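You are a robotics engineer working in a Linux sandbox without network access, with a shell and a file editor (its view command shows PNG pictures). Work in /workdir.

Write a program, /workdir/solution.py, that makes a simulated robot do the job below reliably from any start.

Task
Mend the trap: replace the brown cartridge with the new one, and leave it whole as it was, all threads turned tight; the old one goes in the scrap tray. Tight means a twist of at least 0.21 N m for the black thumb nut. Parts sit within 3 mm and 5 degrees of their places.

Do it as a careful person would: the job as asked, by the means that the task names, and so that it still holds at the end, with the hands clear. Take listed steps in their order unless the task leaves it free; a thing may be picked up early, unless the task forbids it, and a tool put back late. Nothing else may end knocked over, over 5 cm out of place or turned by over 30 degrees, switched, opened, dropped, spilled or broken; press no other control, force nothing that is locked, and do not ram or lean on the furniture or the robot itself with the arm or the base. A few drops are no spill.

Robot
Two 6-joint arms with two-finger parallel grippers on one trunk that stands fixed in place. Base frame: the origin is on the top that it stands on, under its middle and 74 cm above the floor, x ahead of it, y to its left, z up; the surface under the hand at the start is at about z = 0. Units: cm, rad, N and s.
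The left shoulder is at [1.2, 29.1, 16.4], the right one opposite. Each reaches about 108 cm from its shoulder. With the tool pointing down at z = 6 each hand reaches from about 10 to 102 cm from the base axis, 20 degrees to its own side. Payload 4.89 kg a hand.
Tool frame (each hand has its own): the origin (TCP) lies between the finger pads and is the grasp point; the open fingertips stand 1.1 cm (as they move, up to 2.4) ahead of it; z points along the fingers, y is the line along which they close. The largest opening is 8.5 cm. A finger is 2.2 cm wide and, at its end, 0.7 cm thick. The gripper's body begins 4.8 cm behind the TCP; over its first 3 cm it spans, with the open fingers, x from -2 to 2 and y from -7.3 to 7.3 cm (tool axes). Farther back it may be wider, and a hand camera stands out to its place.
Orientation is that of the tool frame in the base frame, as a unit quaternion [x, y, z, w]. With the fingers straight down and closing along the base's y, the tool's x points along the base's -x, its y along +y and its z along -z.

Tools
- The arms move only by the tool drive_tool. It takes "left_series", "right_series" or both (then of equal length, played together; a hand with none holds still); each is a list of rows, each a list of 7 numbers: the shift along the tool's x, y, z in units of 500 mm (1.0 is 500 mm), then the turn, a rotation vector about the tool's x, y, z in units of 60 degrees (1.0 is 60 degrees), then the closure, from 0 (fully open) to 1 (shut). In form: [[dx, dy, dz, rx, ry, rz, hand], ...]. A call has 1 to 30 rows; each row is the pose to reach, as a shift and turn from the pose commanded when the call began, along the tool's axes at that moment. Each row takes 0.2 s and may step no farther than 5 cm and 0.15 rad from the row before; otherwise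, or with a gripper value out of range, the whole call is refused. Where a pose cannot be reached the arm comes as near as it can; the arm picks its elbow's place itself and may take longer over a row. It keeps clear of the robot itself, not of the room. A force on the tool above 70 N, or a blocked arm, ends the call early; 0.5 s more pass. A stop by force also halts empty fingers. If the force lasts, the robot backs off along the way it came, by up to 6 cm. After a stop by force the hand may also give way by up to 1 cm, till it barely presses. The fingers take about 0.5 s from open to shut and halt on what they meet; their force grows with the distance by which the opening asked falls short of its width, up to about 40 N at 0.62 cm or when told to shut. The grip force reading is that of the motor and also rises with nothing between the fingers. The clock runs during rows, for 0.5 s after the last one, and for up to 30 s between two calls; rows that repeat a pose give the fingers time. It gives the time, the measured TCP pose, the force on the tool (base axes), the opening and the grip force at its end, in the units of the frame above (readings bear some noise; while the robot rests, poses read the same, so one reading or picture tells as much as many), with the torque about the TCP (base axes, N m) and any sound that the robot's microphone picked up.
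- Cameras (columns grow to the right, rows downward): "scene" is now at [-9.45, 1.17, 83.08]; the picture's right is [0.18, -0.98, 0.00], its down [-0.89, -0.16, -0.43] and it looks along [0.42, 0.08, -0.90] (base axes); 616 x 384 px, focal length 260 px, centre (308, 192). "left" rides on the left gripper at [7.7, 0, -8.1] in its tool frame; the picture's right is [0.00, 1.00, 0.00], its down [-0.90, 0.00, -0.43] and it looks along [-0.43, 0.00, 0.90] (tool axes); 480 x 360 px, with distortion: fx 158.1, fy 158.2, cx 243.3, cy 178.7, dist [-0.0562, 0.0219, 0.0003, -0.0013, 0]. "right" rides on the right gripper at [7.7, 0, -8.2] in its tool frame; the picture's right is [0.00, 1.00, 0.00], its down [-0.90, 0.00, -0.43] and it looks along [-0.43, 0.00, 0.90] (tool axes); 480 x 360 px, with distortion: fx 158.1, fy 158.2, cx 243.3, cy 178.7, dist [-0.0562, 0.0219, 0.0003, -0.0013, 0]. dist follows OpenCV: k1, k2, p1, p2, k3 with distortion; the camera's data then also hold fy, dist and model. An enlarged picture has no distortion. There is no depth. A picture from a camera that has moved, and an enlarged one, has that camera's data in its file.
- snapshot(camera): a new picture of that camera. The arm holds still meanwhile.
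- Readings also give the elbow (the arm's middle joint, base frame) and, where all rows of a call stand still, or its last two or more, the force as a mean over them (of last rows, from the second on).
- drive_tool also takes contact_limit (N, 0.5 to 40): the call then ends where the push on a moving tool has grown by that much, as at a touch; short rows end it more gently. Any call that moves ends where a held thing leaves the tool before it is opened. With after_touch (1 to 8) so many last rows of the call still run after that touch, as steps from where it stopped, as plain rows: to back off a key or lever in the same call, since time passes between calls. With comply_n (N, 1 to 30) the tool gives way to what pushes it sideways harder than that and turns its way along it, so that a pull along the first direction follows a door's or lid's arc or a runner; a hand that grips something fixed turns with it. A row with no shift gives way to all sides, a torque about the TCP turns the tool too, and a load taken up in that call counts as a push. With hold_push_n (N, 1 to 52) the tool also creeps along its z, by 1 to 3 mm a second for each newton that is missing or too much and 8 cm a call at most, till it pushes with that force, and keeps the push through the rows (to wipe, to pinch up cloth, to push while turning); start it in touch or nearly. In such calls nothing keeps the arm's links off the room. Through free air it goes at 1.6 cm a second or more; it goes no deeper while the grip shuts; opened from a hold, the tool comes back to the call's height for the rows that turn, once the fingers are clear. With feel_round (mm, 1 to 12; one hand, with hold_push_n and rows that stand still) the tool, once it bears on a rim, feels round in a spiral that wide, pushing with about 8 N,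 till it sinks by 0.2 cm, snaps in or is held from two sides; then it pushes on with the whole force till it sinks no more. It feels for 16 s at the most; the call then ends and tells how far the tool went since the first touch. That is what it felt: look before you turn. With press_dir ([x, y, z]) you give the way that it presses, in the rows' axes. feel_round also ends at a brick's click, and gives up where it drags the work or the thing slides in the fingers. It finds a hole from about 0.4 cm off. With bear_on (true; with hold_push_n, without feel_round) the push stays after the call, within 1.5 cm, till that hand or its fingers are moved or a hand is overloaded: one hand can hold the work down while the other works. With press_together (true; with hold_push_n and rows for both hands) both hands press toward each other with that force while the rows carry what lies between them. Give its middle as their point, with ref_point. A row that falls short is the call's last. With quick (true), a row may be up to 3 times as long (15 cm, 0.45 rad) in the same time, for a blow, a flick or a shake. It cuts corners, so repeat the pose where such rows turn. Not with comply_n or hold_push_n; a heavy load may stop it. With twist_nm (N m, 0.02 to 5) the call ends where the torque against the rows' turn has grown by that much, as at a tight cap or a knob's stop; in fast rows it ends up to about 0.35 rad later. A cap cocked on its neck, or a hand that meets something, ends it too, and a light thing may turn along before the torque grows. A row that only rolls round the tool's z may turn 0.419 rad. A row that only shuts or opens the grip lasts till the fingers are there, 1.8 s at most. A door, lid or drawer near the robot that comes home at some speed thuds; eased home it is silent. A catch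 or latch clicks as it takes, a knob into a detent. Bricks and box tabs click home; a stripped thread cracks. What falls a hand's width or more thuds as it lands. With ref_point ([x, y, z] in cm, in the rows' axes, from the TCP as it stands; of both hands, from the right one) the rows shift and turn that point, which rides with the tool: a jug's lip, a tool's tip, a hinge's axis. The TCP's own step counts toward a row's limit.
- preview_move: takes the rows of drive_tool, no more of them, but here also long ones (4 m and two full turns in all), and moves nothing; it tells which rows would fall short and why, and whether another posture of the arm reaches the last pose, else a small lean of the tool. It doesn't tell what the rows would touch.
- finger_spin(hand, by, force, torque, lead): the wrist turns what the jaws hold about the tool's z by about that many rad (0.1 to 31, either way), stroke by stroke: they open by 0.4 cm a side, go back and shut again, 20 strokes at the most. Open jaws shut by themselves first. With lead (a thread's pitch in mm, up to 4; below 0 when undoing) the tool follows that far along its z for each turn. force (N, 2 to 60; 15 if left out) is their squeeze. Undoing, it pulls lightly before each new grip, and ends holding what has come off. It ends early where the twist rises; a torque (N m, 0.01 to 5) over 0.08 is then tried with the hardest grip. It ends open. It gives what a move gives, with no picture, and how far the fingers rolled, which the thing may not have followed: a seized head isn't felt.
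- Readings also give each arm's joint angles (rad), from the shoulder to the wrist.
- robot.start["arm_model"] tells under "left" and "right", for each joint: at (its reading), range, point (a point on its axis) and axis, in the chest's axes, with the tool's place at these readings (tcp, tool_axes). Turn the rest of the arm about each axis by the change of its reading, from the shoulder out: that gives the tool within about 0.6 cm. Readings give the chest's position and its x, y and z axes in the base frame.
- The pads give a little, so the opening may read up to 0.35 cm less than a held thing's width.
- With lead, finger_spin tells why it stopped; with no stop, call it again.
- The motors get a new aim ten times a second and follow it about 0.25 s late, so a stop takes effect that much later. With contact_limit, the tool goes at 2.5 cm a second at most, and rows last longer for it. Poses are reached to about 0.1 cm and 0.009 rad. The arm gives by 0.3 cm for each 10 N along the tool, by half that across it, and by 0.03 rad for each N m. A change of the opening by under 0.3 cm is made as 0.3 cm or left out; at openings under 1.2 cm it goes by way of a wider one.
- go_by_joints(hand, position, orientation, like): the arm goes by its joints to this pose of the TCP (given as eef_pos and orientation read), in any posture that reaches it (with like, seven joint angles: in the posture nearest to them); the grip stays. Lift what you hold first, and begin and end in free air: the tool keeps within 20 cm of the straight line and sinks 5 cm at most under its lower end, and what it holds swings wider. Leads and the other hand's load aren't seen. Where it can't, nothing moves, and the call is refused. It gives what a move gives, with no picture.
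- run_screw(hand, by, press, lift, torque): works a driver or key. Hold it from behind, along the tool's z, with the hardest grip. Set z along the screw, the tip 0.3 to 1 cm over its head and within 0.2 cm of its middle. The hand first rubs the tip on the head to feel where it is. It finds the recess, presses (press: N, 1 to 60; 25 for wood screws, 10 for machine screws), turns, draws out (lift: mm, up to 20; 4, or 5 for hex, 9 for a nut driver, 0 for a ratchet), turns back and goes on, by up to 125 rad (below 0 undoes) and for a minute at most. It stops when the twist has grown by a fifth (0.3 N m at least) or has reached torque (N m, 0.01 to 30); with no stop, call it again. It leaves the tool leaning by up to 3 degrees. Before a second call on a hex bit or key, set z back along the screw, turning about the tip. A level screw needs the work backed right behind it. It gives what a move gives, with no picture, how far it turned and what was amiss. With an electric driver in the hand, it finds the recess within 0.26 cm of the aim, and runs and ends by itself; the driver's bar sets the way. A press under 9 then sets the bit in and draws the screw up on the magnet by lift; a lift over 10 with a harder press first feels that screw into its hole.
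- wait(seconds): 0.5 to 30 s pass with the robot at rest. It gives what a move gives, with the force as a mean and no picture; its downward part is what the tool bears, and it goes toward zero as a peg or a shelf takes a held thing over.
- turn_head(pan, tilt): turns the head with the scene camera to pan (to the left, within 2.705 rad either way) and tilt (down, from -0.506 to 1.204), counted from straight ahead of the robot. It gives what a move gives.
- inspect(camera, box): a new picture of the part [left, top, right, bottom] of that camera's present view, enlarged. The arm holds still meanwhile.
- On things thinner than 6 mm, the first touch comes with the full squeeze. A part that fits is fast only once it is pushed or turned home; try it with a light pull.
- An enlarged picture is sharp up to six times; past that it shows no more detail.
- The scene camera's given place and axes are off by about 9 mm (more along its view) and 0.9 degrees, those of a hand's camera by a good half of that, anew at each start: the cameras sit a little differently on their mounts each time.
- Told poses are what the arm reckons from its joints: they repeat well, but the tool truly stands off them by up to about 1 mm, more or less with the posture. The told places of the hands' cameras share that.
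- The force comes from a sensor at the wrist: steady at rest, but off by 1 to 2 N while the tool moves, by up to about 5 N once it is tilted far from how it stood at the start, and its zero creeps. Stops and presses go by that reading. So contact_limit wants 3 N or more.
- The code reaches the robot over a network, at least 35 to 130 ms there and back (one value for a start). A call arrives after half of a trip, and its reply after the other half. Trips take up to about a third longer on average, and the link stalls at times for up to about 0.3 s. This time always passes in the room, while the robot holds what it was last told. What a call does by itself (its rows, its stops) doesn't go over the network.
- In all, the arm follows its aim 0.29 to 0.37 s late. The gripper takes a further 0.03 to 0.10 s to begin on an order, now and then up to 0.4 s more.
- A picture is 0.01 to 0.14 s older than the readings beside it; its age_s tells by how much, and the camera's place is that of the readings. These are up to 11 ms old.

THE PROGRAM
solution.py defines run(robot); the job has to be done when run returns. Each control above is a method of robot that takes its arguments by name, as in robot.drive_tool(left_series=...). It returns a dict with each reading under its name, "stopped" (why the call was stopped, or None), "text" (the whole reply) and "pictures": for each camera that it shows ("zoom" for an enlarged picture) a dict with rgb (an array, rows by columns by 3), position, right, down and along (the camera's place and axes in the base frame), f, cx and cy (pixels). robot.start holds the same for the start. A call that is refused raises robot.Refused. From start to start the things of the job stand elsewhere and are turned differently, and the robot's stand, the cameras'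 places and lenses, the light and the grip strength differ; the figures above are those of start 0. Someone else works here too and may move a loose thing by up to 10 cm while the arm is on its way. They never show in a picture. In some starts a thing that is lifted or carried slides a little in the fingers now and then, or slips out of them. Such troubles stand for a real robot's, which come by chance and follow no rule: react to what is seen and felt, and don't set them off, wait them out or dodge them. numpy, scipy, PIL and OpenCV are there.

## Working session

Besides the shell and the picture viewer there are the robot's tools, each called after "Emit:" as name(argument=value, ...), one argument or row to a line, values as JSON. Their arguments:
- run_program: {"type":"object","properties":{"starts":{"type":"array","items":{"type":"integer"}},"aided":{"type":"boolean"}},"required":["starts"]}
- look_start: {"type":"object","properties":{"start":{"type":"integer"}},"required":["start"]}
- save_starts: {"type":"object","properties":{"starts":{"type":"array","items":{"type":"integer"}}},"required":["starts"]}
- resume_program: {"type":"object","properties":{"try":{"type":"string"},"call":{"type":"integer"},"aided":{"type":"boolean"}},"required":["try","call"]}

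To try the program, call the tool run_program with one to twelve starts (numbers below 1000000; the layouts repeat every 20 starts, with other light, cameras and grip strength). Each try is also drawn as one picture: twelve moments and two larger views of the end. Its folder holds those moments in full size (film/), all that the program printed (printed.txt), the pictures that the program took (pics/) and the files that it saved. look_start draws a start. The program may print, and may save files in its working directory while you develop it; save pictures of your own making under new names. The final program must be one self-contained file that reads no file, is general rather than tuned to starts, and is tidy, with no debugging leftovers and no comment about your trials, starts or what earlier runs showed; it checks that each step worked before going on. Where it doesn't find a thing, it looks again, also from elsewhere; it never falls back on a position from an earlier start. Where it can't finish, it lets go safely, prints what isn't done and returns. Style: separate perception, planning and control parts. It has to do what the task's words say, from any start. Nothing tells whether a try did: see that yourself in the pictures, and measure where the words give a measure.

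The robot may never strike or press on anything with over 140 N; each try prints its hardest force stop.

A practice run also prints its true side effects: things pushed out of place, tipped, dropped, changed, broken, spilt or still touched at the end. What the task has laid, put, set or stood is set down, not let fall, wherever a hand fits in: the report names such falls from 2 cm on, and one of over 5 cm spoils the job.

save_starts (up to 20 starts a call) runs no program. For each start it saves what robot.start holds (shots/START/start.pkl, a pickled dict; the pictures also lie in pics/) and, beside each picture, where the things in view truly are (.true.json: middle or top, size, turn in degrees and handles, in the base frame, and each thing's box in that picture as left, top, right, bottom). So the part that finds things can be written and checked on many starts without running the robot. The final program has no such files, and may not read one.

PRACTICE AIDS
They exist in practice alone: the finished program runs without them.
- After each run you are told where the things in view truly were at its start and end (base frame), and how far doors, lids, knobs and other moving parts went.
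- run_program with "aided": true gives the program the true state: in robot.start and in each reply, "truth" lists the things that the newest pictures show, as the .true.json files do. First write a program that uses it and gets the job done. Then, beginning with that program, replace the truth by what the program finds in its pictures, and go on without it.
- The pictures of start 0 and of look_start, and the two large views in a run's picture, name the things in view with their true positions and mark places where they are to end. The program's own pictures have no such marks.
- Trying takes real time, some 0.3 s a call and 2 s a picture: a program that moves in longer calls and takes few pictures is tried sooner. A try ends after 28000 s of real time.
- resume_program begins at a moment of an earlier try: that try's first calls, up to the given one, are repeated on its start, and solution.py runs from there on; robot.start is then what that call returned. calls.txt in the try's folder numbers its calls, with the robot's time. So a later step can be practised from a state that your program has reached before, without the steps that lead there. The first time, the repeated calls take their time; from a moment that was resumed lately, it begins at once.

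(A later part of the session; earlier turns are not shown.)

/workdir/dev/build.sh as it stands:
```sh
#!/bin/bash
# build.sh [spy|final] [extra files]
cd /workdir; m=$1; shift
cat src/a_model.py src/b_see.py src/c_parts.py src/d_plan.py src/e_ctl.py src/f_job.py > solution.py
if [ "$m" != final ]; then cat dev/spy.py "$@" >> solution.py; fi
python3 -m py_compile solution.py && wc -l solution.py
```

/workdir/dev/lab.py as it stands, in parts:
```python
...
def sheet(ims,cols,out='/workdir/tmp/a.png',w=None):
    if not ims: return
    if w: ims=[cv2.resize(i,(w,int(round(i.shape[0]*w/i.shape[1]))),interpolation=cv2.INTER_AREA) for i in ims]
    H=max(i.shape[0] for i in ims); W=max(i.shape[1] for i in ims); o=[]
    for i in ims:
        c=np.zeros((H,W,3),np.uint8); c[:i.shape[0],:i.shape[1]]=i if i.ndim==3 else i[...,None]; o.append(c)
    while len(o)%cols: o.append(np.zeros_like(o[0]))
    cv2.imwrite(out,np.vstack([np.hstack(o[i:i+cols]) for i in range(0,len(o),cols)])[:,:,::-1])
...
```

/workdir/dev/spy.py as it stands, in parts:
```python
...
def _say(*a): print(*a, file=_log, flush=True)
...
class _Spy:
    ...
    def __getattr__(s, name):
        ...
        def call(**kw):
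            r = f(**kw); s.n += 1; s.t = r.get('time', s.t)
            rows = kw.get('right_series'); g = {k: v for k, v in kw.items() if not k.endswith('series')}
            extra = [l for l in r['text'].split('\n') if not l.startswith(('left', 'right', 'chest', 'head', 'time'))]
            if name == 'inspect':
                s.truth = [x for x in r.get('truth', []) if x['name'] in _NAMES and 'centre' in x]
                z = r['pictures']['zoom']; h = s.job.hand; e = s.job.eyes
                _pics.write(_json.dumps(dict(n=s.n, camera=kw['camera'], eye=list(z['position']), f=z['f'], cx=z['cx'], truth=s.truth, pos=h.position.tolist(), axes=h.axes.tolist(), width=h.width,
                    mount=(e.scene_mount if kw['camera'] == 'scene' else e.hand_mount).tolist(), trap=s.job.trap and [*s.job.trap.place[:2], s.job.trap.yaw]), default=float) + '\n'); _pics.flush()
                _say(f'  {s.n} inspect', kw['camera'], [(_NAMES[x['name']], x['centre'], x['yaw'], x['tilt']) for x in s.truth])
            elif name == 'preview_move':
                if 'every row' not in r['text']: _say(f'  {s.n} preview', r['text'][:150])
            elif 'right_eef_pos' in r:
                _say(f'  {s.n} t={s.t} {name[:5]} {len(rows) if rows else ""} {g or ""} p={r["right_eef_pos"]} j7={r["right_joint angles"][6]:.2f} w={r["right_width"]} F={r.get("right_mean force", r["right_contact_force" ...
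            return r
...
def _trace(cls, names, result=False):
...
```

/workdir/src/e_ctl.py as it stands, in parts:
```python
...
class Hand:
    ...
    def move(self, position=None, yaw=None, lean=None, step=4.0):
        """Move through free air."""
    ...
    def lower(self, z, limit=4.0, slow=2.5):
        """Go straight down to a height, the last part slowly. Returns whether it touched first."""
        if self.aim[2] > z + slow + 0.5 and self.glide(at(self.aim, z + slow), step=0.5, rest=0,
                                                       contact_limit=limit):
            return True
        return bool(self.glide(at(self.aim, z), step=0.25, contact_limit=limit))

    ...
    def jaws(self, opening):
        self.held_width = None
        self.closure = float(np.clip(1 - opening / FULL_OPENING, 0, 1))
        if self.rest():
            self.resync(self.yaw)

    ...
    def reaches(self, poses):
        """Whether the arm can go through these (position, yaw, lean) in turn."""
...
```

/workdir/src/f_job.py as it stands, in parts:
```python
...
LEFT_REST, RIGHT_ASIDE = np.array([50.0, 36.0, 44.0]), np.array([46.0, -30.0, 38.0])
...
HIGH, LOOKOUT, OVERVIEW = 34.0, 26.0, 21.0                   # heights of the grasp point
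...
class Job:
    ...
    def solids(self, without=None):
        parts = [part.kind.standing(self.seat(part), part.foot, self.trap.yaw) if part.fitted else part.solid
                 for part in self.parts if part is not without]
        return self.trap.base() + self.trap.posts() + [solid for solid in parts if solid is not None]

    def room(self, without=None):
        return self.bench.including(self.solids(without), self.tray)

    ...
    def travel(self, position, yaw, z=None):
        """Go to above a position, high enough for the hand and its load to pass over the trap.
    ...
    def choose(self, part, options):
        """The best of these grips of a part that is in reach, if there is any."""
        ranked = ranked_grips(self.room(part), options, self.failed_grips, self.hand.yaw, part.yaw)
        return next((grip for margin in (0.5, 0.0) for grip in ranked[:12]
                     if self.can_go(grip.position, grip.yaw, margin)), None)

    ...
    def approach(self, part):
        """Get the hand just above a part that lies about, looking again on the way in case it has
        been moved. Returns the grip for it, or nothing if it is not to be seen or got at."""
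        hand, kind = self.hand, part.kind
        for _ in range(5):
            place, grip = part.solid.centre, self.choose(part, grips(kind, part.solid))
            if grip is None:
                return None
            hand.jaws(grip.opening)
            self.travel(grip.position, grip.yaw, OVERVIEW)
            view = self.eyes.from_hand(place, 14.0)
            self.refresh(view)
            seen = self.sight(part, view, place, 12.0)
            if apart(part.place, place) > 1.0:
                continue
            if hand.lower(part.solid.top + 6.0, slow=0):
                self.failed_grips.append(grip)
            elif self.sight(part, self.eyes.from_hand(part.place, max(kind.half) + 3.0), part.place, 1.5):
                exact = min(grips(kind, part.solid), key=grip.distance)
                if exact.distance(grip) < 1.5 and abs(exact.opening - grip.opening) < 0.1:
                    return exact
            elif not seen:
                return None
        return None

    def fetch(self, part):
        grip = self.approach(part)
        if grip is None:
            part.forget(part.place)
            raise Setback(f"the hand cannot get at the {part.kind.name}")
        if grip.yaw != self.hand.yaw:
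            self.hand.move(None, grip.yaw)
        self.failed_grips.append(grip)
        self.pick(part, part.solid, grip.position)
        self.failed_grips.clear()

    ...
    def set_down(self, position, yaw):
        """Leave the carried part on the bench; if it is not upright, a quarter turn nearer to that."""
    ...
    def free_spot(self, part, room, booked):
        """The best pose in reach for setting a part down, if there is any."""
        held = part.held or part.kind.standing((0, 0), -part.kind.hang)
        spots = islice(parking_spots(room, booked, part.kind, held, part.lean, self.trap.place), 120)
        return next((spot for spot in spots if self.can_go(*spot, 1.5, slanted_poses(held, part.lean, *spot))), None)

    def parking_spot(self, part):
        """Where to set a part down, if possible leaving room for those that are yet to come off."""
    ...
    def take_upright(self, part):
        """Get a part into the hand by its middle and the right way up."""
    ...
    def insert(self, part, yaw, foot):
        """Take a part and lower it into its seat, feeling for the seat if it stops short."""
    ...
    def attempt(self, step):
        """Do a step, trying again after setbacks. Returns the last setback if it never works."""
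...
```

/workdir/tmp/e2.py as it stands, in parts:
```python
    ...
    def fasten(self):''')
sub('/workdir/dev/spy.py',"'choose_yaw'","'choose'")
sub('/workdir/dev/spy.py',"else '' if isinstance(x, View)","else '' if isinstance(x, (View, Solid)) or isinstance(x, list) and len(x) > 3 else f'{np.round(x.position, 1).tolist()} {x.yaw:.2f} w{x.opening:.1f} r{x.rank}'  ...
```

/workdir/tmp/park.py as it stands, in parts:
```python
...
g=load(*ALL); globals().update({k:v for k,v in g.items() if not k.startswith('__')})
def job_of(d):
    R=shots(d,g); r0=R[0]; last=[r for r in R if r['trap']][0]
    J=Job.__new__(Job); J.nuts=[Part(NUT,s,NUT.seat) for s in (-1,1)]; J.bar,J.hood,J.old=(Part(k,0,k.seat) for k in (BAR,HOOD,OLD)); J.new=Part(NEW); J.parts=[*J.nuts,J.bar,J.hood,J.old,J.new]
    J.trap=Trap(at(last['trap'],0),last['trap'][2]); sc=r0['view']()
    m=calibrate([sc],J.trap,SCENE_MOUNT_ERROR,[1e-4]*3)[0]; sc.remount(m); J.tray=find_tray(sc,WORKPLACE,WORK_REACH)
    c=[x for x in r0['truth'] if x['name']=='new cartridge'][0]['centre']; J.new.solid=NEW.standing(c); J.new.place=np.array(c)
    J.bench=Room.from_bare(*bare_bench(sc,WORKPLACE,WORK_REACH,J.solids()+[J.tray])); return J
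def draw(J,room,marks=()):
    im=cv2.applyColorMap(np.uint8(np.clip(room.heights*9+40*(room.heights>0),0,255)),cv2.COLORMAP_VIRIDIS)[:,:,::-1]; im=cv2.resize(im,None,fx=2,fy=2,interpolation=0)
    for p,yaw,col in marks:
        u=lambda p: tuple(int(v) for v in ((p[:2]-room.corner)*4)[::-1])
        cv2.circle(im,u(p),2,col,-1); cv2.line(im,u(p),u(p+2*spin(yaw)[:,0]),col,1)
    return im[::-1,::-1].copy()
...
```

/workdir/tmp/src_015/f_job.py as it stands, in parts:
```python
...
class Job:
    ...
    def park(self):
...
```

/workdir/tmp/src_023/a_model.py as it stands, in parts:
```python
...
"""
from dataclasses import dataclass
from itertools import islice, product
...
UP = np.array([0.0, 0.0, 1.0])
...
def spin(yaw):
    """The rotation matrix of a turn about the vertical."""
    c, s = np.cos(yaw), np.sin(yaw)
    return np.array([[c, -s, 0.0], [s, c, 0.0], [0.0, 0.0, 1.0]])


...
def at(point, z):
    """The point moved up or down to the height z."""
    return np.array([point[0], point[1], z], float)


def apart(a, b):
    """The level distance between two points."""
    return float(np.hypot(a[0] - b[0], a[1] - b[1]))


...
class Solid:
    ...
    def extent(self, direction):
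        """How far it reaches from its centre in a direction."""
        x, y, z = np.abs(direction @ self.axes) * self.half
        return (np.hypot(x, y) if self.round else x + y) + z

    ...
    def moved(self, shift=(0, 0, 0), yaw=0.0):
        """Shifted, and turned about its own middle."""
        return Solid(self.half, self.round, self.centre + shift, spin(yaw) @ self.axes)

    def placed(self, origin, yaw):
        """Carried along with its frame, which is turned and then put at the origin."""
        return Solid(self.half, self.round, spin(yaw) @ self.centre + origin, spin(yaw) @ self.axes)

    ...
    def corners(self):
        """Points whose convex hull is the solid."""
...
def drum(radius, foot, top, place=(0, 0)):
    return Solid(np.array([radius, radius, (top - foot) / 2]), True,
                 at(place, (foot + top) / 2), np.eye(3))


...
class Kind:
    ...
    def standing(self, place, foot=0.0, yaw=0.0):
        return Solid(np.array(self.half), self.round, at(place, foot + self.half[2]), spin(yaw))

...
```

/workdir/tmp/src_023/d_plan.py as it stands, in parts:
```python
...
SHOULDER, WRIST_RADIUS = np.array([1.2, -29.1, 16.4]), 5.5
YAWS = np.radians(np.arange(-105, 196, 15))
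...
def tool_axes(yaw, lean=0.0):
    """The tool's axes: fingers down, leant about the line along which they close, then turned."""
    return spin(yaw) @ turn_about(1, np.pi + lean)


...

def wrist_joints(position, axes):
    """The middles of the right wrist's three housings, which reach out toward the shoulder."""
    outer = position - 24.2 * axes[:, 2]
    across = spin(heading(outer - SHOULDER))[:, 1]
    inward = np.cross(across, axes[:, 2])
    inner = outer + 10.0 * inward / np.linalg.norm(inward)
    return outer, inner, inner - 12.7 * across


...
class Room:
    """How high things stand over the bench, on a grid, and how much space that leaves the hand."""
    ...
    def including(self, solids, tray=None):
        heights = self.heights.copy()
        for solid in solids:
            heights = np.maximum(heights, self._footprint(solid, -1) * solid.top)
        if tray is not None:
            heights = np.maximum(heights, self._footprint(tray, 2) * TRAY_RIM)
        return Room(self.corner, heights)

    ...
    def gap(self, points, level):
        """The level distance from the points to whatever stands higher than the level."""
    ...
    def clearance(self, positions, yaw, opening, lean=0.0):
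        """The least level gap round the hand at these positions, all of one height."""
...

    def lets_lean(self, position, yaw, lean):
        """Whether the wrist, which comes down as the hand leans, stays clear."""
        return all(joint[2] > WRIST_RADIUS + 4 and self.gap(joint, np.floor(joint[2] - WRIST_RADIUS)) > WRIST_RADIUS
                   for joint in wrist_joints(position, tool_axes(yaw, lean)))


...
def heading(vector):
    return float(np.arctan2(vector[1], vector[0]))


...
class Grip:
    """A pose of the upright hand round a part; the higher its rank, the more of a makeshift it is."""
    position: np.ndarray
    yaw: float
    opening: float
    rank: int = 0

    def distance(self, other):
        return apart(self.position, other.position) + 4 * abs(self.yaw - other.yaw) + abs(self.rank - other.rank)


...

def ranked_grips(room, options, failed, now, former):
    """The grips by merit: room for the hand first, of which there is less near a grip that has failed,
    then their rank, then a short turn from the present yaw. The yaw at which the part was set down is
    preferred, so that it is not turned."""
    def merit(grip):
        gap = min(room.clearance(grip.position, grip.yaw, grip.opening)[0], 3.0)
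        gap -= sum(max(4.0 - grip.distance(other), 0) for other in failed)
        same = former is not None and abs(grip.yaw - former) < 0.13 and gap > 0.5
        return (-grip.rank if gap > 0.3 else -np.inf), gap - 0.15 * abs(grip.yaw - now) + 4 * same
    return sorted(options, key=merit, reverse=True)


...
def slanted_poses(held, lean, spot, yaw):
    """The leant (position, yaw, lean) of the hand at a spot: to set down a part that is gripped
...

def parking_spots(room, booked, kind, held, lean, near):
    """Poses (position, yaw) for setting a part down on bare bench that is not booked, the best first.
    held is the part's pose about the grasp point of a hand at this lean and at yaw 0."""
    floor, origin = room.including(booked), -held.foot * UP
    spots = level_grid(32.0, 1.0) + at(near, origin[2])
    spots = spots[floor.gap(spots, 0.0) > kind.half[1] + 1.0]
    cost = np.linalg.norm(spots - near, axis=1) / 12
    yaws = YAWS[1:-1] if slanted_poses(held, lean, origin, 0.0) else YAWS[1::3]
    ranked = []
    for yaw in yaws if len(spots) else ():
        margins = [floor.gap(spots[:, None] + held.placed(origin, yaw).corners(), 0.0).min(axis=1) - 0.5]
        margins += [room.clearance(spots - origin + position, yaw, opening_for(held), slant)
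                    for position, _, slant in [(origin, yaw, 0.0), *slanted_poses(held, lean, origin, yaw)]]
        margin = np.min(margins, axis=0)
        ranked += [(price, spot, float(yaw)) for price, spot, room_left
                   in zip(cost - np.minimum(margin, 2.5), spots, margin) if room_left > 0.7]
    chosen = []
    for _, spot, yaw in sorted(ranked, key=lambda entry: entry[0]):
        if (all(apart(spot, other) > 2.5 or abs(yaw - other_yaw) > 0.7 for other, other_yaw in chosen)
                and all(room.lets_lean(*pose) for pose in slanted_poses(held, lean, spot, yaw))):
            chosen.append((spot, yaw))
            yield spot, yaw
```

```bash
cd /workdir; python3 - <<'E'
import sys; sys.path.insert(0,'dev'); from sub import sub
sub('d_plan','''SHOULDER, WRIST_RADIUS = np.array([1.2, -29.1, 16.4]), 5.5
''','''SHOULDERS = {"left": np.array([1.2, 29.1, 16.4]), "right": np.array([1.2, -29.1, 16.4])}
ELBOW_ROOM = 29.0    # nearer to a shoulder than this, the bench gets ever harder to reach
WRIST_RADIUS = 5.5
''')
sub('d_plan','heading(outer - SHOULDER)','heading(outer - SHOULDERS["right"])')
sub('d_plan','''    cost = np.linalg.norm(spots - near, axis=1) / 12
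''','''    cost = np.linalg.norm(spots - near, axis=1) / 12
    for shoulder in SHOULDERS.values():
        cost += np.maximum(ELBOW_ROOM - np.linalg.norm((spots - shoulder)[:, :2], axis=1), 0) / 4
''')
E
cat > tmp/park2.py <<'E'
exec(open('tmp/park.py').read().split("if __name__")[0])
L,Rr=np.array([1.2,29.1]),np.array([1.2,-29.1])
def ok(p): return apart(p,L)>19.5 and apart(p,Rr)>17 and apart(p,(0,0))>7
Job.can_go=lambda self,p,yaw,m=0.5,sl=(): all(ok(p[:2]+m*spin(a)[:2,0]) for a in (0,1.57,3.14,4.71))
ims=[]; tot=[]
for d in sys.argv[2:]:
    g['ELBOW_ROOM']=float(sys.argv[1])
    J=job_of(d); out=[]; marks=[]
    for p in (*J.nuts,J.bar,J.hood):
        pos,yaw=J.parking_spot(p); m=J.room(p).including([J.tray]).clearance(pos,yaw,p.kind.opening)[0]
        p.foot=None; p.solid=p.kind.standing(pos,0,yaw)
        ring=[pos[:2]+r*spin(a)[:2,0] for r in (5,7,9) for a in np.linspace(0,6.28,24,endpoint=False)]
        fl=J.room(p).including([J.tray]); ring=[q for q in ring if fl.gap(np.array([q]),0.0)[0]>p.kind.half[1]+0.5]
        risk=np.mean([apart(q,L)<19.5 or apart(q,Rr)<17 for q in ring]) if ring else 0; tot.append(risk)
        out.append(f'{p.kind.name[-3:]}({pos[0]:.0f},{pos[1]:.0f}) m{m:.1f} r{risk:.2f}')
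    print(d[-2:],*out,flush=True); ims.append(draw(J,J.room()))
print('risk',np.mean(tot)); sheet(ims,5,w=256)
E
D="$(ls -d runs/022_* runs/023_start{55,56,57,58,59,60,61,62})"; python3 tmp/park2.py 0 $D > tmp/p0.txt & D="$(ls -d runs/022_* runs/023_start{55,56,57,58,59,60,61,62})"; sleep 20; python3 tmp/park2.py 29 $D > tmp/p1.txt; wait; cat tmp/p0.txt tmp/p1.txt
```

```text
43 nut(18,6) m2.5 r0.00 nut(28,8) m2.0 r0.00 bar(18,-18) m3.5 r0.25 ood(17,-5) m2.5 r0.00
44 nut(39,-15) m2.7 r0.00 nut(19,6) m2.5 r0.00 bar(23,-19) m2.5 r0.10 ood(18,-5) m2.5 r0.00
45 nut(39,1) m2.5 r0.00 nut(20,-16) m2.5 r0.16 bar(41,-10) m2.5 r0.00 ood(18,-5) m2.5 r0.00
46 nut(19,-16) m2.5 r0.14 nut(18,6) m2.5 r0.00 bar(40,-0) m2.5 r0.00 ood(17,-5) m2.5 r0.00
47 nut(33,-11) m2.5 r0.00 nut(13,10) m2.7 r0.46 bar(14,-11) m2.5 r0.23 ood(35,-0) m2.5 r0.00
48 nut(38,-16) m2.5 r0.00 nut(24,-18) m2.1 r0.02 bar(17,8) m3.0 r0.11 ood(18,-5) m2.5 r0.00
49 nut(23,13) m2.0 r0.05 nut(31,10) m1.5 r0.00 bar(28,-14) m1.1 r0.00 ood(12,9) m3.2 r0.61
50 nut(13,10) m2.7 r0.41 nut(35,-11) m2.5 r0.00 bar(14,-11) m2.5 r0.21 ood(35,1) m2.5 r0.00
51 nut(13,10) m2.5 r0.58 nut(17,-9) m2.5 r0.02 bar(31,-8) m2.5 r0.00 ood(34,4) m2.5 r0.00
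52 nut(33,-11) m2.5 r0.00 nut(24,13) m2.0 r0.05 bar(14,9) m1.6 r0.41 ood(13,-9) m3.2 r0.19
53 nut(41,2) m2.5 r0.00 nut(19,6) m2.5 r0.00 bar(39,-16) m2.5 r0.00 ood(18,-5) m2.5 r0.00
54 nut(23,-18) m2.8 r0.08 nut(19,6) m2.5 r0.00 bar(42,-11) m3.5 r0.00 ood(18,-5) m2.5 r0.00
55 nut(38,-16) m2.5 r0.00 nut(23,-18) m2.5 r0.12 bar(18,5) m2.7 r0.00 ood(40,-5) m2.5 r0.00
56 nut(19,6) m2.5 r0.00 nut(29,8) m2.0 r0.00 bar(23,-19) m2.5 r0.10 ood(18,-5) m2.5 r0.00
57 nut(14,11) m2.5 r0.50 nut(24,18) m2.0 r0.25 bar(32,-8) m2.5 r0.00 ood(35,5) m2.5 r0.00
58 nut(18,6) m2.5 r0.00 nut(38,6) m2.5 r0.00 bar(40,-10) m2.5 r0.00 ood(17,-5) m2.5 r0.00
59 nut(19,-16) m2.5 r0.14 nut(18,6) m2.5 r0.00 bar(38,-16) m2.5 r0.00 ood(17,-5) m2.5 r0.00
60 nut(17,1) m2.5 r0.00 nut(37,-16) m2.5 r0.00 bar(16,-10) m2.5 r0.07 ood(39,-5) m2.5 r0.00
61 nut(23,-18) m2.8 r0.08 nut(19,6) m2.5 r0.00 bar(42,-1) m3.5 r0.00 ood(18,-5) m2.5 r0.00
62 nut(39,4) m2.5 r0.00 nut(39,-15) m2.5 r0.00 bar(23,-19) m2.5 r0.14 ood(18,-5) m2.5 r0.00
risk 0.06853714729015217
43 nut(28,8) m2.0 r0.00 nut(37,-15) m1.5 r0.00 bar(16,7) m2.5 r0.07 ood(17,-5) m2.5 r0.00
44 nut(39,6) m2.5 r0.00 nut(19,6) m2.5 r0.00 bar(37,-18) m2.5 r0.00 ood(18,-5) m2.5 r0.00
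45 nut(39,1) m2.5 r0.00 nut(19,6) m2.5 r0.00 bar(41,-10) m2.5 r0.00 ood(18,-5) m2.5 r0.00
46 nut(18,6) m2.5 r0.00 nut(28,8) m2.0 r0.00 bar(40,-0) m2.5 r0.00 ood(17,-5) m2.5 r0.00
47 nut(33,10) m1.5 r0.00 nut(15,7) m2.1 r0.21 bar(32,-13) m2.5 r0.00 ood(35,-0) m2.5 r0.00
48 nut(19,6) m2.5 r0.00 nut(29,8) m2.0 r0.00 bar(35,-19) m2.0 r0.00 ood(18,-5) m2.5 r0.00
49 nut(25,13) m2.0 r0.00 nut(31,10) m1.5 r0.00 bar(13,10) m2.1 r0.41 ood(27,-15) m2.5 r0.00
50 nut(26,13) m2.0 r0.00 nut(15,5) m1.5 r0.09 bar(34,-10) m1.0 r0.00 ood(35,2) m2.5 r0.00
51 nut(28,18) m2.0 r0.00 nut(19,-9) m2.2 r0.00 bar(31,-8) m2.5 r0.00 ood(34,4) m2.5 r0.00
52 nut(26,13) m2.0 r0.00 nut(15,5) m1.5 r0.09 bar(14,-11) m2.5 r0.21 ood(30,-15) m3.0 r0.00
53 nut(41,2) m2.5 r0.00 nut(19,6) m2.5 r0.00 bar(39,-16) m2.5 r0.00 ood(18,-5) m2.5 r0.00
54 nut(35,-19) m2.5 r0.00 nut(19,6) m2.5 r0.00 bar(42,-11) m3.5 r0.00 ood(18,-5) m2.5 r0.00
55 nut(38,-16) m2.5 r0.00 nut(39,6) m2.5 r0.00 bar(18,5) m2.7 r0.00 ood(40,-5) m2.5 r0.00
56 nut(29,8) m2.0 r0.00 nut(38,5) m1.5 r0.00 bar(17,8) m2.5 r0.11 ood(18,-5) m2.5 r0.00
57 nut(29,18) m2.0 r0.00 nut(21,-9) m2.0 r0.00 bar(32,-8) m2.5 r0.00 ood(35,5) m2.5 r0.00
58 nut(38,6) m2.5 r0.00 nut(18,6) m2.5 r0.00 bar(40,-10) m2.5 r0.00 ood(17,-5) m2.5 r0.00
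59 nut(18,6) m2.5 r0.00 nut(28,8) m2.0 r0.00 bar(38,-16) m2.5 r0.00 ood(17,-5) m2.5 r0.00
60 nut(18,-6) m2.5 r0.00 nut(37,-16) m2.5 r0.00 bar(17,5) m2.5 r0.00 ood(39,-5) m2.5 r0.00
61 nut(19,6) m2.5 r0.00 nut(35,-20) m2.5 r0.00 bar(42,-1) m3.5 r0.00 ood(18,-5) m2.5 r0.00
62 nut(39,4) m2.5 r0.00 nut(19,6) m2.5 r0.00 bar(39,-18) m3.0 r0.00 ood(18,-5) m2.5 r0.00
risk 0.01492628386763556
```

```bash
cd /workdir; cp -r src tmp/src_028; python3 - <<'E'
import sys; sys.path.insert(0,'dev'); from sub import sub
sub('d_plan','''def wrist_joints(position, axes):
    """The middles of the right wrist's three housings, which reach out toward the shoulder."""
    outer = position - 24.2 * axes[:, 2]
    across = spin(heading(outer - SHOULDERS["right"]))[:, 1]
    inward = np.cross(across, axes[:, 2])
    inner = outer + 10.0 * inward / np.linalg.norm(inward)
    return outer, inner, inner - 12.7 * across
''','''def wrist_joints(position, axes, shoulder):
    """The middles of a wrist's three housings, which reach out toward its shoulder."""
    outer = position - 24.2 * axes[:, 2]
    across = spin(heading(outer - shoulder))[:, 1]
    inward = np.cross(across, axes[:, 2])
    inner = outer + 10.0 * inward / np.linalg.norm(inward)
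    return outer, inner, inner + np.copysign(12.7, shoulder[1]) * across
''')
sub('d_plan','''    def lets_lean(self, position, yaw, lean):
        """Whether the wrist, which comes down as the hand leans, stays clear."""
        return all(joint[2] > WRIST_RADIUS + 4 and self.gap(joint, np.floor(joint[2] - WRIST_RADIUS)) > WRIST_RADIUS
                   for joint in wrist_joints(position, tool_axes(yaw, lean)))
''','''    def lets_lean(self, position, yaw, lean, side):
        """Whether the wrist, which comes down as the hand on this side leans, stays clear."""
        joints = np.array(wrist_joints(position, tool_axes(yaw, lean), SHOULDERS[side]))
        return all(joint[2] > 4 and self.gap(joint, np.floor(joint[2])) > WRIST_RADIUS
                   for joint in joints - WRIST_RADIUS * UP)
''')
sub('d_plan','''    """A pose of the upright hand round a part; the higher its rank, the more of a makeshift it is."""
    position: np.ndarray
    yaw: float
    opening: float
    rank: int = 0
''','''    """A pose of the hand round a part; the higher its rank, the more of a makeshift it is."""
    position: np.ndarray
    yaw: float
    opening: float
    rank: int = 0
    lean: float = 0.0
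''')
sub('d_plan','''def ranked_grips(room, options''','''def leant_grips(kind, solid):
    """The same grips with the hand leant about its pads, so that the wrist stands off to a side."""
    return [replace(grip, position=grip.position - 1.1 * UP - 1.5 * tool_axes(grip.yaw, lean)[:, 2], lean=lean)
            for grip in grips(kind, solid) for lean in (-0.5, 0.5)]


def ranked_grips(room, options''')
sub('d_plan','room.clearance(grip.position, grip.yaw, grip.opening)[0], 3.0)','room.clearance(grip.position, grip.yaw, grip.opening, grip.lean)[0], 3.0)')
sub('a_model','from dataclasses import dataclass','from dataclasses import dataclass, replace')
sub('d_plan','''def parking_spots(room, booked, kind, held, lean, near):''','''def parking_spots(room, booked, kind, held, lean, near, side, yaws=None):''')
sub('d_plan','''    yaws = YAWS[1:-1] if slanted_poses(held, lean, origin, 0.0) else YAWS[1::3]
''','''    if yaws is None:
        yaws = YAWS[1:-1] if slanted_poses(held, lean, origin, 0.0) else YAWS[1::3]
''')
sub('d_plan','room.lets_lean(*pose) for','room.lets_lean(*pose, side) for')
sub('f_job','''part.kind, held, part.lean, self.trap.place), 120)''','''part.kind, held, part.lean, self.trap.place, "right"), 120)''')
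sub('f_job','''            if grip is None:
                return None
            hand.jaws(grip.opening)
''','''            if grip is None:
                self.bring_nearer(part)
                return None
            hand.jaws(grip.opening)
''')
sub('f_job','''    def fetch(self, part):
''','''    def way_aslant(self, hand, grip, position):
        """The poses by which a hand gets from high over the trap down to a position, leaning as for a grip."""
        way = [(at(hand.aim, max(hand.aim[2], HIGH)), hand.yaw, 0.0), (at(self.trap.place, HIGH), grip.yaw, 0.0)]
        stops = [at(self.trap.place, OVERVIEW), *np.linspace(at(position, OVERVIEW), position, 5)]
        return way + [(stop, grip.yaw, grip.lean) for stop in stops]

    def plan_shift(self, hand, part):
        """A leant grip of a part and a free spot that a hand can both reach, if there are any."""
        room = self.room(part)
        for grip in ranked_grips(room, leant_grips(part.kind, part.solid), self.failed_grips, 0.0, None):
            if (room.lets_lean(grip.position, grip.yaw, grip.lean, hand.side)
                    and hand.reaches(self.way_aslant(hand, grip, grip.position))):
                held = part.solid.moved(-grip.position).placed(0.0, -grip.yaw)
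                for spot, _ in islice(parking_spots(room, [self.tray] if self.tray else [], part.kind, held,
                                                    grip.lean, self.trap.place, hand.side, [grip.yaw]), 8):
                    if hand.reaches(self.way_aslant(hand, grip, spot)):
                        return grip, spot
        return None

    def shift(self, hand, part, grip, spot):
        """Carry a part to a spot in a leant grip, and take the hand back the way it came."""
        way = self.way_aslant(hand, grip, grip.position)[:4]
        self.failed_grips.append(grip)
        hand.jaws(grip.opening)
        try:
            for pose in way:
                hand.move(*pose)
            if not hand.lower(grip.position[2], limit=5) and hand.grip(grip.width):
                hand.move(at(hand.aim, OVERVIEW), step=2.5)
                part.place = spot
                hand.move(at(spot, OVERVIEW))
        finally:
            if hand.held_width:
                hand.lower(spot[2] - 1.2)
            hand.jaws(grip.opening)
            hand.move(at(hand.aim, max(hand.aim[2], OVERVIEW)), step=2.5)
            for pose in way[2:0:-1]:
                hand.move(*pose)
            if hand is self.left:
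                hand.move(LEFT_REST, 0.0)

    def bring_nearer(self, part):
        """Shift a part that the upright hand cannot get at to a free spot, with either hand leant."""
        self.travel(RIGHT_ASIDE, 0.0, RIGHT_ASIDE[2])
        for hand in (self.hand, self.left):
            plan = self.plan_shift(hand, part)
            if plan:
                self.shift(hand, part, *plan)
                return

    def fetch(self, part):
''')
sub('f_job','hand.grip(grip.width)','hand.grip(2 * part.solid.extent(hand.aim_axes[:, 1]))')
E
grep -n "failed_grips" src/*.py
```

```text
src/f_job.py:53:        self.failed_grips = []
src/f_job.py:245:        ranked = ranked_grips(self.room(part), options, self.failed_grips, self.hand.yaw, part.yaw)
src/f_job.py:313:                self.failed_grips.append(grip)
src/f_job.py:331:        for grip in ranked_grips(room, leant_grips(part.kind, part.solid), self.failed_grips, 0.0, None):
src/f_job.py:344:        self.failed_grips.append(grip)
src/f_job.py:379:        self.failed_grips.append(grip)
src/f_job.py:381:        self.failed_grips.clear()
```

```bash
cd /workdir; python3 - <<'E'
import sys; sys.path.insert(0,'dev'); from sub import sub
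sub('f_job','stops = [at(self.trap.place, OVERVIEW), *np.linspace(at(position, OVERVIEW), position, 5)]','stops = [at(self.trap.place, LOOKOUT), *np.linspace(at(position, LOOKOUT), position, 6)]')
sub('f_job','''                hand.move(at(hand.aim, OVERVIEW), step=2.5)
                part.place = spot
                hand.move(at(spot, OVERVIEW))
''','''                hand.move(at(hand.aim, LOOKOUT), step=2.5)
                part.place = spot
                hand.move(at(spot, LOOKOUT))
''')
sub('f_job','hand.move(at(hand.aim, max(hand.aim[2], OVERVIEW)), step=2.5)','hand.move(at(hand.aim, max(hand.aim[2], LOOKOUT)), step=2.5)')
E
cat > dev/zones.py <<'E'

_trace(Job, ['bring_nearer', 'shift']); _trace(Job, ['plan_shift'], True)
_steps = Job.steps
def _zone_steps(self):
    rng = np.random.default_rng(int(abs(self.hand.position[0] * 1000)) + 1)
    def plant(part):
        room = self.room(part); geo = Room(room.corner, room.heights * 0).including(self.solids(part) + [self.tray])
        self.travel(RIGHT_ASIDE, 0.0, RIGHT_ASIDE[2])
        for _ in range(400):
            side = 'left' if rng.random() < 0.65 else 'right'; sg = -1 if side == 'left' else 1
            p = at(SHOULDERS[side], 0) + rng.uniform(10 + part.kind.half[1], 18 if side == 'left' else 16) * spin(sg * rng.uniform(0.2, 1.5))[:, 0]
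            s = part.solid.moved(at(p - part.solid.centre, 0))
            if (geo if side == 'left' else room).gap(s.corners(), 0.0).min() < 1.0 or min(apart(c, SHOULDERS[side]) for c in s.corners()) < 9.8: continue
            if self.choose(part, grips(part.kind, s)) is not None: continue
            hand = self.left if side == 'left' else self.hand
            for grip in ranked_grips(room, leant_grips(part.kind, part.solid), [], 0.0, None):
                spot = grip.position + s.centre - part.solid.centre
                base = geo.including([drum(9.0, 0, 24, SHOULDERS[side])]) if side == 'left' else room
                if (grip.rank < 2 and room.clearance(grip.position, grip.yaw, grip.opening, grip.lean)[0] > 0.7 and base.clearance(spot, grip.yaw, grip.opening, grip.lean)[0] > 0.5
                        and room.lets_lean(grip.position, grip.yaw, grip.lean, hand.side) and base.lets_lean(spot, grip.yaw, grip.lean, hand.side)
                        and hand.reaches(self.way_aslant(hand, grip, grip.position)) and hand.reaches(self.way_aslant(hand, grip, spot))):
                    _say('PLANT', part.kind.name, side, np.round(p, 1)); self.shift(hand, part, grip, spot); self.failed_grips.clear()
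                    part.solid = part.solid.moved(at((s.centre - part.solid.centre) * max(0, 1 - 9 / apart(s.centre, part.solid.centre)), 0)); part.place = part.solid.centre
                    return p
    def test(part):
        p = plant(part)
        if p is None: print(part.kind.name[-3:], 'no plant'); return
        n = len(_setbacks)
        r = self.attempt(lambda: (self.take_upright(part), self.set_down(*self.parking_spot(part))))
        print(part.kind.name[-3:], np.round(p[:2]).tolist(), r or 'ok', len(_setbacks) - n); _say('RESULT', r)
    parts = [self.nuts[0], self.bar, self.hood, self.new]; rng.shuffle(parts)
    return _steps(self)[:5] + [('t', lambda part=part: test(part)) for part in parts]
Job.steps = _zone_steps
E
python3 - <<'E'
import sys; sys.path.insert(0,'/workdir/dev'); from sub import sub
sub('/workdir/dev/spy.py','''            elif 'right_eef_pos' in r:''','''            elif kw.get('left_series'):
                _say(f'  {s.n} t={s.t} LEFT {len(kw["left_series"])} {g or ""} p={r["left_eef_pos"]} w={r["left_width"]} F={r["left_contact_force"]}', str(extra)[:330] if extra else '')
            elif 'right_eef_pos' in r:''')
E
dev/build.sh spy dev/zones.py
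```

```text
2022 solution.py
```

Emit:
run_program(
  starts=[69,71,63,64,65,67],
  aided=true,
)

```text
start 69: the program ran to its end; ended at 1726 s after 6778 calls; force stops 0; side effects: none; picture: runs/030_start69/film.png
truly, at the start (base frame, cm): new cartridge middle [11.8, -12.2, 2.8], turned -94.0 degrees; clear trap hood middle [23.5, 0.0, 6.8], turned -90.0 degrees; red clamp bar middle [23.5, 0.0, 10.9], turned -90.0 degrees; black thumb nut middle [23.5, 4.4, 12.4], turned -90.0 degrees; black thumb nut middle [23.5, -4.4, 12.4], turned -90.0 degrees; brown cartridge middle [23.5, 0.0, 6.1], turned -90.0 degrees; scrap tray top [25.5, 24.0, 0.4], turned -90.0 degrees; leaflet middle [45.8, 1.9, 13.3], turned -91.0 degrees; cream stem knob middle [38.5, -25.0, 2.8], turned 90.0 degrees; cream stem knob middle [38.5, -31.0, 2.8], turned 90.0 degrees; scrap tray middle [25.5, 24.0, 2.0], turned -90.0 degrees; cream stem knob middle [31.9, -25.0, 2.8], turned -90.0 degrees; cream stem knob middle [31.9, -31.0, 2.8], turned -90.0 degrees; fittings board middle [28.5, -28.0, 1.5], turned -90.0 degrees; centring ring middle [27.9, -25.0, 1.8], turned -90.0 degrees; centring ring middle [27.9, -31.0, 1.8], turned -90.0 degrees
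truly, at the end (base frame, cm): new cartridge middle [14.6, 0.0, 2.8], turned 26.0 degrees; clear trap hood middle [26.8, -15.1, 3.5], turned -30.0 degrees; red clamp bar middle [-1.9, 16.3, 0.6], turned 84.0 degrees; black thumb nut middle [31.5, 10.0, 0.9], turned 141.0 degrees; black thumb nut middle [25.5, 13.0, 0.9], turned 58.0 degrees; brown cartridge middle [23.5, 0.0, 6.1], turned -90.0 degrees; scrap tray top [25.5, 24.0, 0.4], turned -90.0 degrees; cream stem knob middle [31.9, -25.0, 2.8], turned -90.0 degrees; hose nipple middle [23.3, -25.0, 2.6], turned -90.0 degrees; centring ring middle [27.9, -25.0, 1.8], turned -90.0 degrees; cream stem knob middle [38.5, -25.0, 2.8], turned 90.0 degrees; knurled union nut middle [18.5, -24.7, 1.9], turned -90.0 degrees; cream stem knob middle [31.9, -31.0, 2.8], turned -90.0 degrees; blanking plug middle [23.3, -31.0, 2.6], turned -90.0 degrees; fittings board middle [28.5, -28.0, 1.5], turned -90.0 degrees; leaflet middle [45.8, 1.9, 13.3], turned -91.0 degrees
dge [8.0, 14.0] ok 0
nut no plant
bar [3.0, 13.0] the clamp bar is not to be found 8
ood [9.0, 16.0] ok 1
['6253:the hand cannot get at the clamp bar', '6308:the clamp bar is not to be found', '6365:the clamp bar is not to be found', '6421:the clamp bar is not to be found', '6477:the clamp bar is not to be found', '6533:the clamp bar is not to be found']

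start 71: the program ran to its end; ended at 1028 s after 2008 calls; force stops 0; side effects: none; picture: runs/030_start71/film.png
truly, at the start (base frame, cm): new cartridge middle [15.5, 0.2, 2.8], turned -22.0 degrees; clear trap hood middle [23.5, 5.0, 6.8], turned -90.0 degrees; red clamp bar middle [23.5, 5.0, 10.9], turned -90.0 degrees; black thumb nut middle [23.5, 9.4, 12.4], turned -90.0 degrees; black thumb nut middle [23.5, 0.6, 12.4], turned -90.0 degrees; brown cartridge middle [23.5, 5.0, 6.1], turned -90.0 degrees; scrap tray top [25.5, 29.0, 0.4], turned -90.0 degrees; leaflet middle [51.0, 8.0, 13.3], turned -79.0 degrees; cream stem knob middle [38.5, -20.0, 2.8], turned 90.0 degrees; cream stem knob middle [38.5, -26.0, 2.8], turned 90.0 degrees; cream stem knob middle [31.9, -20.0, 2.8], turned -90.0 degrees; cream stem knob middle [31.9, -26.0, 2.8], turned -90.0 degrees; fittings board middle [28.5, -23.0, 1.5], turned -90.0 degrees; scrap tray middle [25.5, 29.0, 2.0], turned -90.0 degrees; centring ring middle [27.9, -20.0, 1.8], turned -90.0 degrees
truly, at the end (base frame, cm): new cartridge middle [14.6, 3.0, 2.8], turned 113.0 degrees; clear trap hood middle [34.6, 4.1, 3.5], turned -135.0 degrees; red clamp bar middle [31.5, -8.0, 0.6], turned 0.0 degrees; black thumb nut middle [20.4, -8.9, 0.9], turned 173.0 degrees; black thumb nut middle [28.6, 18.0, 0.9], turned -168.0 degrees; brown cartridge middle [23.5, 5.0, 6.1], turned -90.0 degrees; scrap tray top [25.5, 29.0, 0.4], turned -90.0 degrees; cream stem knob middle [31.9, -20.0, 2.8], turned -90.0 degrees; cream stem knob middle [38.5, -20.0, 2.8], turned 90.0 degrees; centring ring middle [27.9, -20.0, 1.8], turned -90.0 degrees; hose nipple middle [23.3, -20.0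, 2.6], turned -90.0 degrees; cream stem knob middle [31.9, -26.0, 2.8], turned -90.0 degrees; leaflet middle [51.0, 8.0, 13.3], turned -79.0 degrees; cream stem knob middle [38.5, -26.0, 2.8], turned 90.0 degrees; fittings board middle [28.5, -23.0, 1.5], turned -90.0 degrees; knurled union nut middle [18.5, -19.7, 1.9], turned -90.0 degrees
ood [4.0, 13.0] ok 0
dge [9.0, -20.0] ok 0
nut [7.0, 15.0] ok 0
bar [11.0, 17.0] ok 1
['1959:the hand cannot get at the clamp bar']

start 63: the program ran to its end; ended at 568 s after 1095 calls; force stops 0; side effects: none; picture: runs/030_start63/film.png
truly, at the start (base frame, cm): new cartridge middle [31.8, -22.0, 2.8], turned -147.0 degrees; clear trap hood middle [28.5, -5.0, 6.8], turned -90.0 degrees; red clamp bar middle [28.5, -5.0, 10.9], turned -90.0 degrees; black thumb nut middle [28.5, -0.6, 12.4], turned -90.0 degrees; black thumb nut middle [28.5, -9.4, 12.4], turned -90.0 degrees; brown cartridge middle [28.5, -5.0, 6.1], turned -90.0 degrees; scrap tray top [30.5, 19.0, 0.4], turned -90.0 degrees; leaflet middle [51.9, 2.8, 13.3], turned -86.0 degrees; cream stem knob middle [43.5, -30.0, 2.8], turned 90.0 degrees; cream stem knob middle [43.5, -36.0, 2.8], turned 90.0 degrees; cream stem knob middle [36.9, -30.0, 2.8], turned -90.0 degrees; cream stem knob middle [36.9, -36.0, 2.8], turned -90.0 degrees; fittings board middle [33.5, -33.0, 1.5], turned -90.0 degrees; centring ring middle [32.9, -30.0, 1.8], turned -90.0 degrees; centring ring middle [32.9, -36.0, 1.8], turned -90.0 degrees; hose nipple middle [28.3, -30.0, 2.6], turned -90.0 degrees
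truly, at the end (base frame, cm): new cartridge middle [31.8, -22.0, 2.8], turned -147.0 degrees; clear trap hood middle [17.5, -5.0, 3.5], turned 135.0 degrees; red clamp bar middle [10.3, 12.9, 0.6], turned -180.0 degrees; black thumb nut middle [37.6, -15.0, 0.9], turned 151.0 degrees; black thumb nut middle [28.5, 8.0, 0.9], turned 74.0 degrees; brown cartridge middle [28.5, -5.0, 6.1], turned -90.0 degrees; scrap tray top [30.5, 19.0, 0.4], turned -90.0 degrees; scrap tray middle [30.5, 19.0, 2.0], turned -90.0 degrees; cream stem knob middle [43.5, -30.0, 2.8], turned 90.0 degrees; cream stem knob middle [43.5, -36.0, 2.8], turned 90.0 degrees; cream stem knob middle [36.9, -30.0, 2.8], turned -90.0 degrees; cream stem knob middle [36.9, -36.0, 2.8], turned -90.0 degrees; fittings board middle [33.5, -33.0, 1.5], turned -90.0 degrees; centring ring middle [32.9, -30.0, 1.8], turned -90.0 degrees; centring ring middle [32.9, -36.0, 1.8], turned -90.0 degrees; hose nipple middle [28.3, -30.0, 2.6], turned -90.0 degrees
Stopped: row 1 steps farther than a row can; nothing moved. Not done: t; t; t; t.
['566:the arm did not get where it should (stopped in row 3 (left hand): the arm was blocked (forearm on something outside); the commanded pose is now the measured one)', '704:the arm did not get where it should (stopped in row 4 (left hand): the arm was blocked (forearm on something outside); the commanded pose is now the measured one)', '709:the arm did not get where it should (stopped in row 11 (left hand): the arm was blocked (forearm on something outside); the commanded pose is now the measured one)', '788:the arm did not get where it should (stopped in row 2 (left hand): the arm was blocked (forearm on something outside); the commanded pose is now the measured one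)']

start 64: the program ran to its end; ended at 991 s after 1626 calls; force stops 4, the hardest at 90 N; side effects: pressed on wallx+ with the arm or base; picture: runs/030_start64/film.png
truly, at the start (base frame, cm): new cartridge middle [39.4, -5.3, 2.8], turned 163.0 degrees; clear trap hood middle [28.5, -5.0, 6.8], turned -90.0 degrees; red clamp bar middle [28.5, -5.0, 10.9], turned -90.0 degrees; black thumb nut middle [28.5, -0.6, 12.4], turned -90.0 degrees; black thumb nut middle [28.5, -9.4, 12.4], turned -90.0 degrees; brown cartridge middle [28.5, -5.0, 6.1], turned -90.0 degrees; scrap tray top [30.5, 19.0, 0.4], turned -90.0 degrees; leaflet middle [59.4, -13.8, 13.3], turned -93.0 degrees; scrap tray middle [30.5, 19.0, 2.0], turned -90.0 degrees; cream stem knob middle [43.5, -30.0, 2.8], turned 90.0 degrees; cream stem knob middle [36.9, -30.0, 2.8], turned -90.0 degrees; cream stem knob middle [43.5, -36.0, 2.8], turned 90.0 degrees; cream stem knob middle [36.9, -36.0, 2.8], turned -90.0 degrees; fittings board middle [33.5, -33.0, 1.5], turned -90.0 degrees; centring ring middle [32.9, -30.0, 1.8], turned -90.0 degrees
truly, at the end (base frame, cm): new cartridge middle [38.5, -5.0, 2.8], turned 167.0 degrees; clear trap hood middle [17.5, -4.9, 3.5], turned 136.0 degrees; red clamp bar middle [36.4, -18.1, 0.6], turned -180.0 degrees; black thumb nut middle [18.4, 6.0, 0.9], turned 60.0 degrees; black thumb nut middle [13.1, 21.3, 0.9], turned 70.0 degrees; brown cartridge middle [28.5, -5.0, 6.1], turned -90.0 degrees; scrap tray top [30.8, 19.0, 0.4], turned -91.0 degrees; scrap tray middle [30.8, 19.0, 2.0], turned -91.0 degrees; cream stem knob middle [43.5, -30.0, 2.8], turned 90.0 degrees; cream stem knob middle [43.5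, -36.0, 2.8], turned 90.0 degrees; cream stem knob middle [36.9, -30.0, 2.8], turned -90.0 degrees; cream stem knob middle [36.9, -36.0, 2.8], turned -90.0 degrees; leaflet middle [59.4, -13.8, 13.3], turned -93.0 degrees; fittings board middle [33.5, -33.0, 1.5], turned -90.0 degrees; centring ring middle [32.9, -30.0, 1.8], turned -90.0 degrees; centring ring middle [32.9, -36.0, 1.8], turned -90.0 degrees
nut [7.0, -19.0] row 1 steps farther than a row can; nothing moved 7
dge [15.0, -22.0] ok 1
Stopped: row 1 steps farther than a row can; nothing moved. Not done: t; t.
['271:the part slipped out of the fingers', '326:the arm did not get where it should (stopped in row 4 (left hand): the arm was blocked (forearm on something outside); the commanded pose is now the measured one)', '686:the hand cannot get at the thumb nut', '732:the arm did not get where it should (stopped in row 9 (left hand): the force on the tool passed its limit at 90 N (the readings are from after the stop) (hand on the other arm); the commanded pose is now the measured one)', '773:the arm did not get where it should (stopped in row 2 (left hand): the force on the tool passed its limit at 74 N (the readings are from after the stop) (hand on the other arm); the commanded pose is now the measured one)', '817:the arm did not get where it should (stopped in row 2 (left hand): the force on the tool passed its limit at 78 N (the readings are from after the stop) (hand on the other arm); the commanded pose is now the measured one)']

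start 65: the program ran to its end; ended at 1720 s after 1752 calls; force stops 0; side effects: none; picture: runs/030_start65/film.png
truly, at the start (base frame, cm): new cartridge middle [6.6, -11.2, 2.8], turned 131.0 degrees; clear trap hood middle [28.5, -5.0, 6.8], turned -90.0 degrees; red clamp bar middle [28.5, -5.0, 10.9], turned -90.0 degrees; black thumb nut middle [28.5, -0.6, 12.4], turned -90.0 degrees; black thumb nut middle [28.5, -9.4, 12.4], turned -90.0 degrees; brown cartridge middle [28.5, -5.0, 6.1], turned -90.0 degrees; scrap tray top [30.5, 19.0, 0.4], turned -90.0 degrees; leaflet middle [61.1, 6.5, 13.3], turned -92.0 degrees; cream stem knob middle [43.5, -30.0, 2.8], turned 90.0 degrees; cream stem knob middle [43.5, -36.0, 2.8], turned 90.0 degrees; cream stem knob middle [36.9, -30.0, 2.8], turned -90.0 degrees; cream stem knob middle [36.9, -36.0, 2.8], turned -90.0 degrees; fittings board middle [33.5, -33.0, 1.5], turned -90.0 degrees; centring ring middle [32.9, -30.0, 1.8], turned -90.0 degrees; centring ring middle [32.9, -36.0, 1.8], turned -90.0 degrees; leaflet middle [61.9, -62.0, 13.3], turned -90.0 degrees
truly, at the end (base frame, cm): new cartridge middle [6.8, 1.8, 2.8], turned 131.0 degrees; clear trap hood middle [39.5, -4.9, 3.5], turned -45.0 degrees; red clamp bar middle [17.5, 5.0, 0.6], turned 90.0 degrees; black thumb nut middle [37.6, -15.9, 0.9], turned 150.0 degrees; black thumb nut middle [18.5, -7.9, 0.9], turned -21.0 degrees; brown cartridge middle [38.6, 3.1, 2.8], turned 90.0 degrees; scrap tray top [30.5, 19.0, 0.4], turned -90.0 degrees; leaflet middle [61.1, 6.5, 13.3], turned -92.0 degrees; cream stem knob middle [36.9, -30.0, 2.8], turned -90.0 degrees; cream stem knob middle [43.5, -30.0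, 2.8], turned 90.0 degrees; centring ring middle [32.9, -30.0, 1.8], turned -90.0 degrees; scrap tray middle [30.5, 19.0, 2.0], turned -90.0 degrees; hose nipple middle [28.3, -30.0, 2.6], turned -90.0 degrees; fittings board middle [33.5, -33.0, 1.5], turned -90.0 degrees; knurled union nut middle [23.5, -29.7, 1.9], turned -90.0 degrees; cream stem knob middle [36.9, -36.0, 2.8], turned -90.0 degrees
dge [2.0, 15.0] the new cartridge is not to be found 8
bar [16.0, 22.0] ok 0
nut [15.0, 18.0] ok 1
ood [17.0, 26.0] ok 0
['220:the arm did not get where it should (stopped in row 6 (left hand): the arm was blocked (forearm on something outside); the commanded pose is now the measured one)', '324:the hand cannot get at the new cartridge', '406:the hand cannot get at the new cartridge', '463:the new cartridge is not to be found', '516:the new cartridge is not to be found', '569:the new cartridge is not to be found']

start 67: the program ran to its end; ended at 1396 s after 5023 calls; force stops 0; side effects: none; picture: runs/030_start67/film.png
truly, at the start (base frame, cm): new cartridge middle [23.5, 12.3, 2.8], turned -87.0 degrees; clear trap hood middle [23.5, 0.0, 6.8], turned -90.0 degrees; red clamp bar middle [23.5, 0.0, 10.9], turned -90.0 degrees; black thumb nut middle [23.5, 4.4, 12.4], turned -90.0 degrees; black thumb nut middle [23.5, -4.4, 12.4], turned -90.0 degrees; brown cartridge middle [23.5, 0.0, 6.1], turned -90.0 degrees; scrap tray top [25.5, 24.0, 0.4], turned -90.0 degrees; leaflet middle [51.6, 8.7, 13.3], turned -75.0 degrees; cream stem knob middle [38.5, -25.0, 2.8], turned 90.0 degrees; cream stem knob middle [31.9, -25.0, 2.8], turned -90.0 degrees; cream stem knob middle [38.5, -31.0, 2.8], turned 90.0 degrees
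truly, at the end (base frame, cm): new cartridge middle [38.5, -15.9, 2.8], turned -116.0 degrees; clear trap hood middle [34.5, 0.0, 3.5], turned 28.0 degrees; red clamp bar middle [33.5, -11.1, 0.6], turned 45.0 degrees; black thumb nut middle [14.6, 5.0, 0.9], turned 140.0 degrees; black thumb nut middle [34.7, 9.0, 0.9], turned 59.0 degrees; brown cartridge middle [23.5, 0.0, 6.1], turned -90.0 degrees; scrap tray top [25.5, 24.0, 0.4], turned -90.0 degrees; cream stem knob middle [38.5, -25.0, 2.8], turned 90.0 degrees; cream stem knob middle [31.9, -25.0, 2.8], turned -90.0 degrees; cream stem knob middle [38.5, -31.0, 2.8], turned 90.0 degrees; cream stem knob middle [31.9, -31.0, 2.8], turned -90.0 degrees; centring ring middle [27.9, -25.0, 1.8], turned -90.0 degrees; fittings board middle [28.5, -28.0, 1.5], turned -90.0 degrees; hose nipple middle [23.3, -25.0, 2.6], turned -90.0 degrees; centring ring middle [27.9, -31.0, 1.8], turned -90.0 degrees; leaflet middle [51.6, 8.7, 13.3], turned -75.0 degrees
bar [9.0, 16.0] ok 1
ood [9.0, 18.0] ok 1
nut [3.0, 14.0] ok 1
dge [8.0, -20.0] ok 0
['618:the hand cannot get at the clamp bar', '778:the hand cannot get at the hood', '1424:the hand cannot get at the thumb nut']
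```

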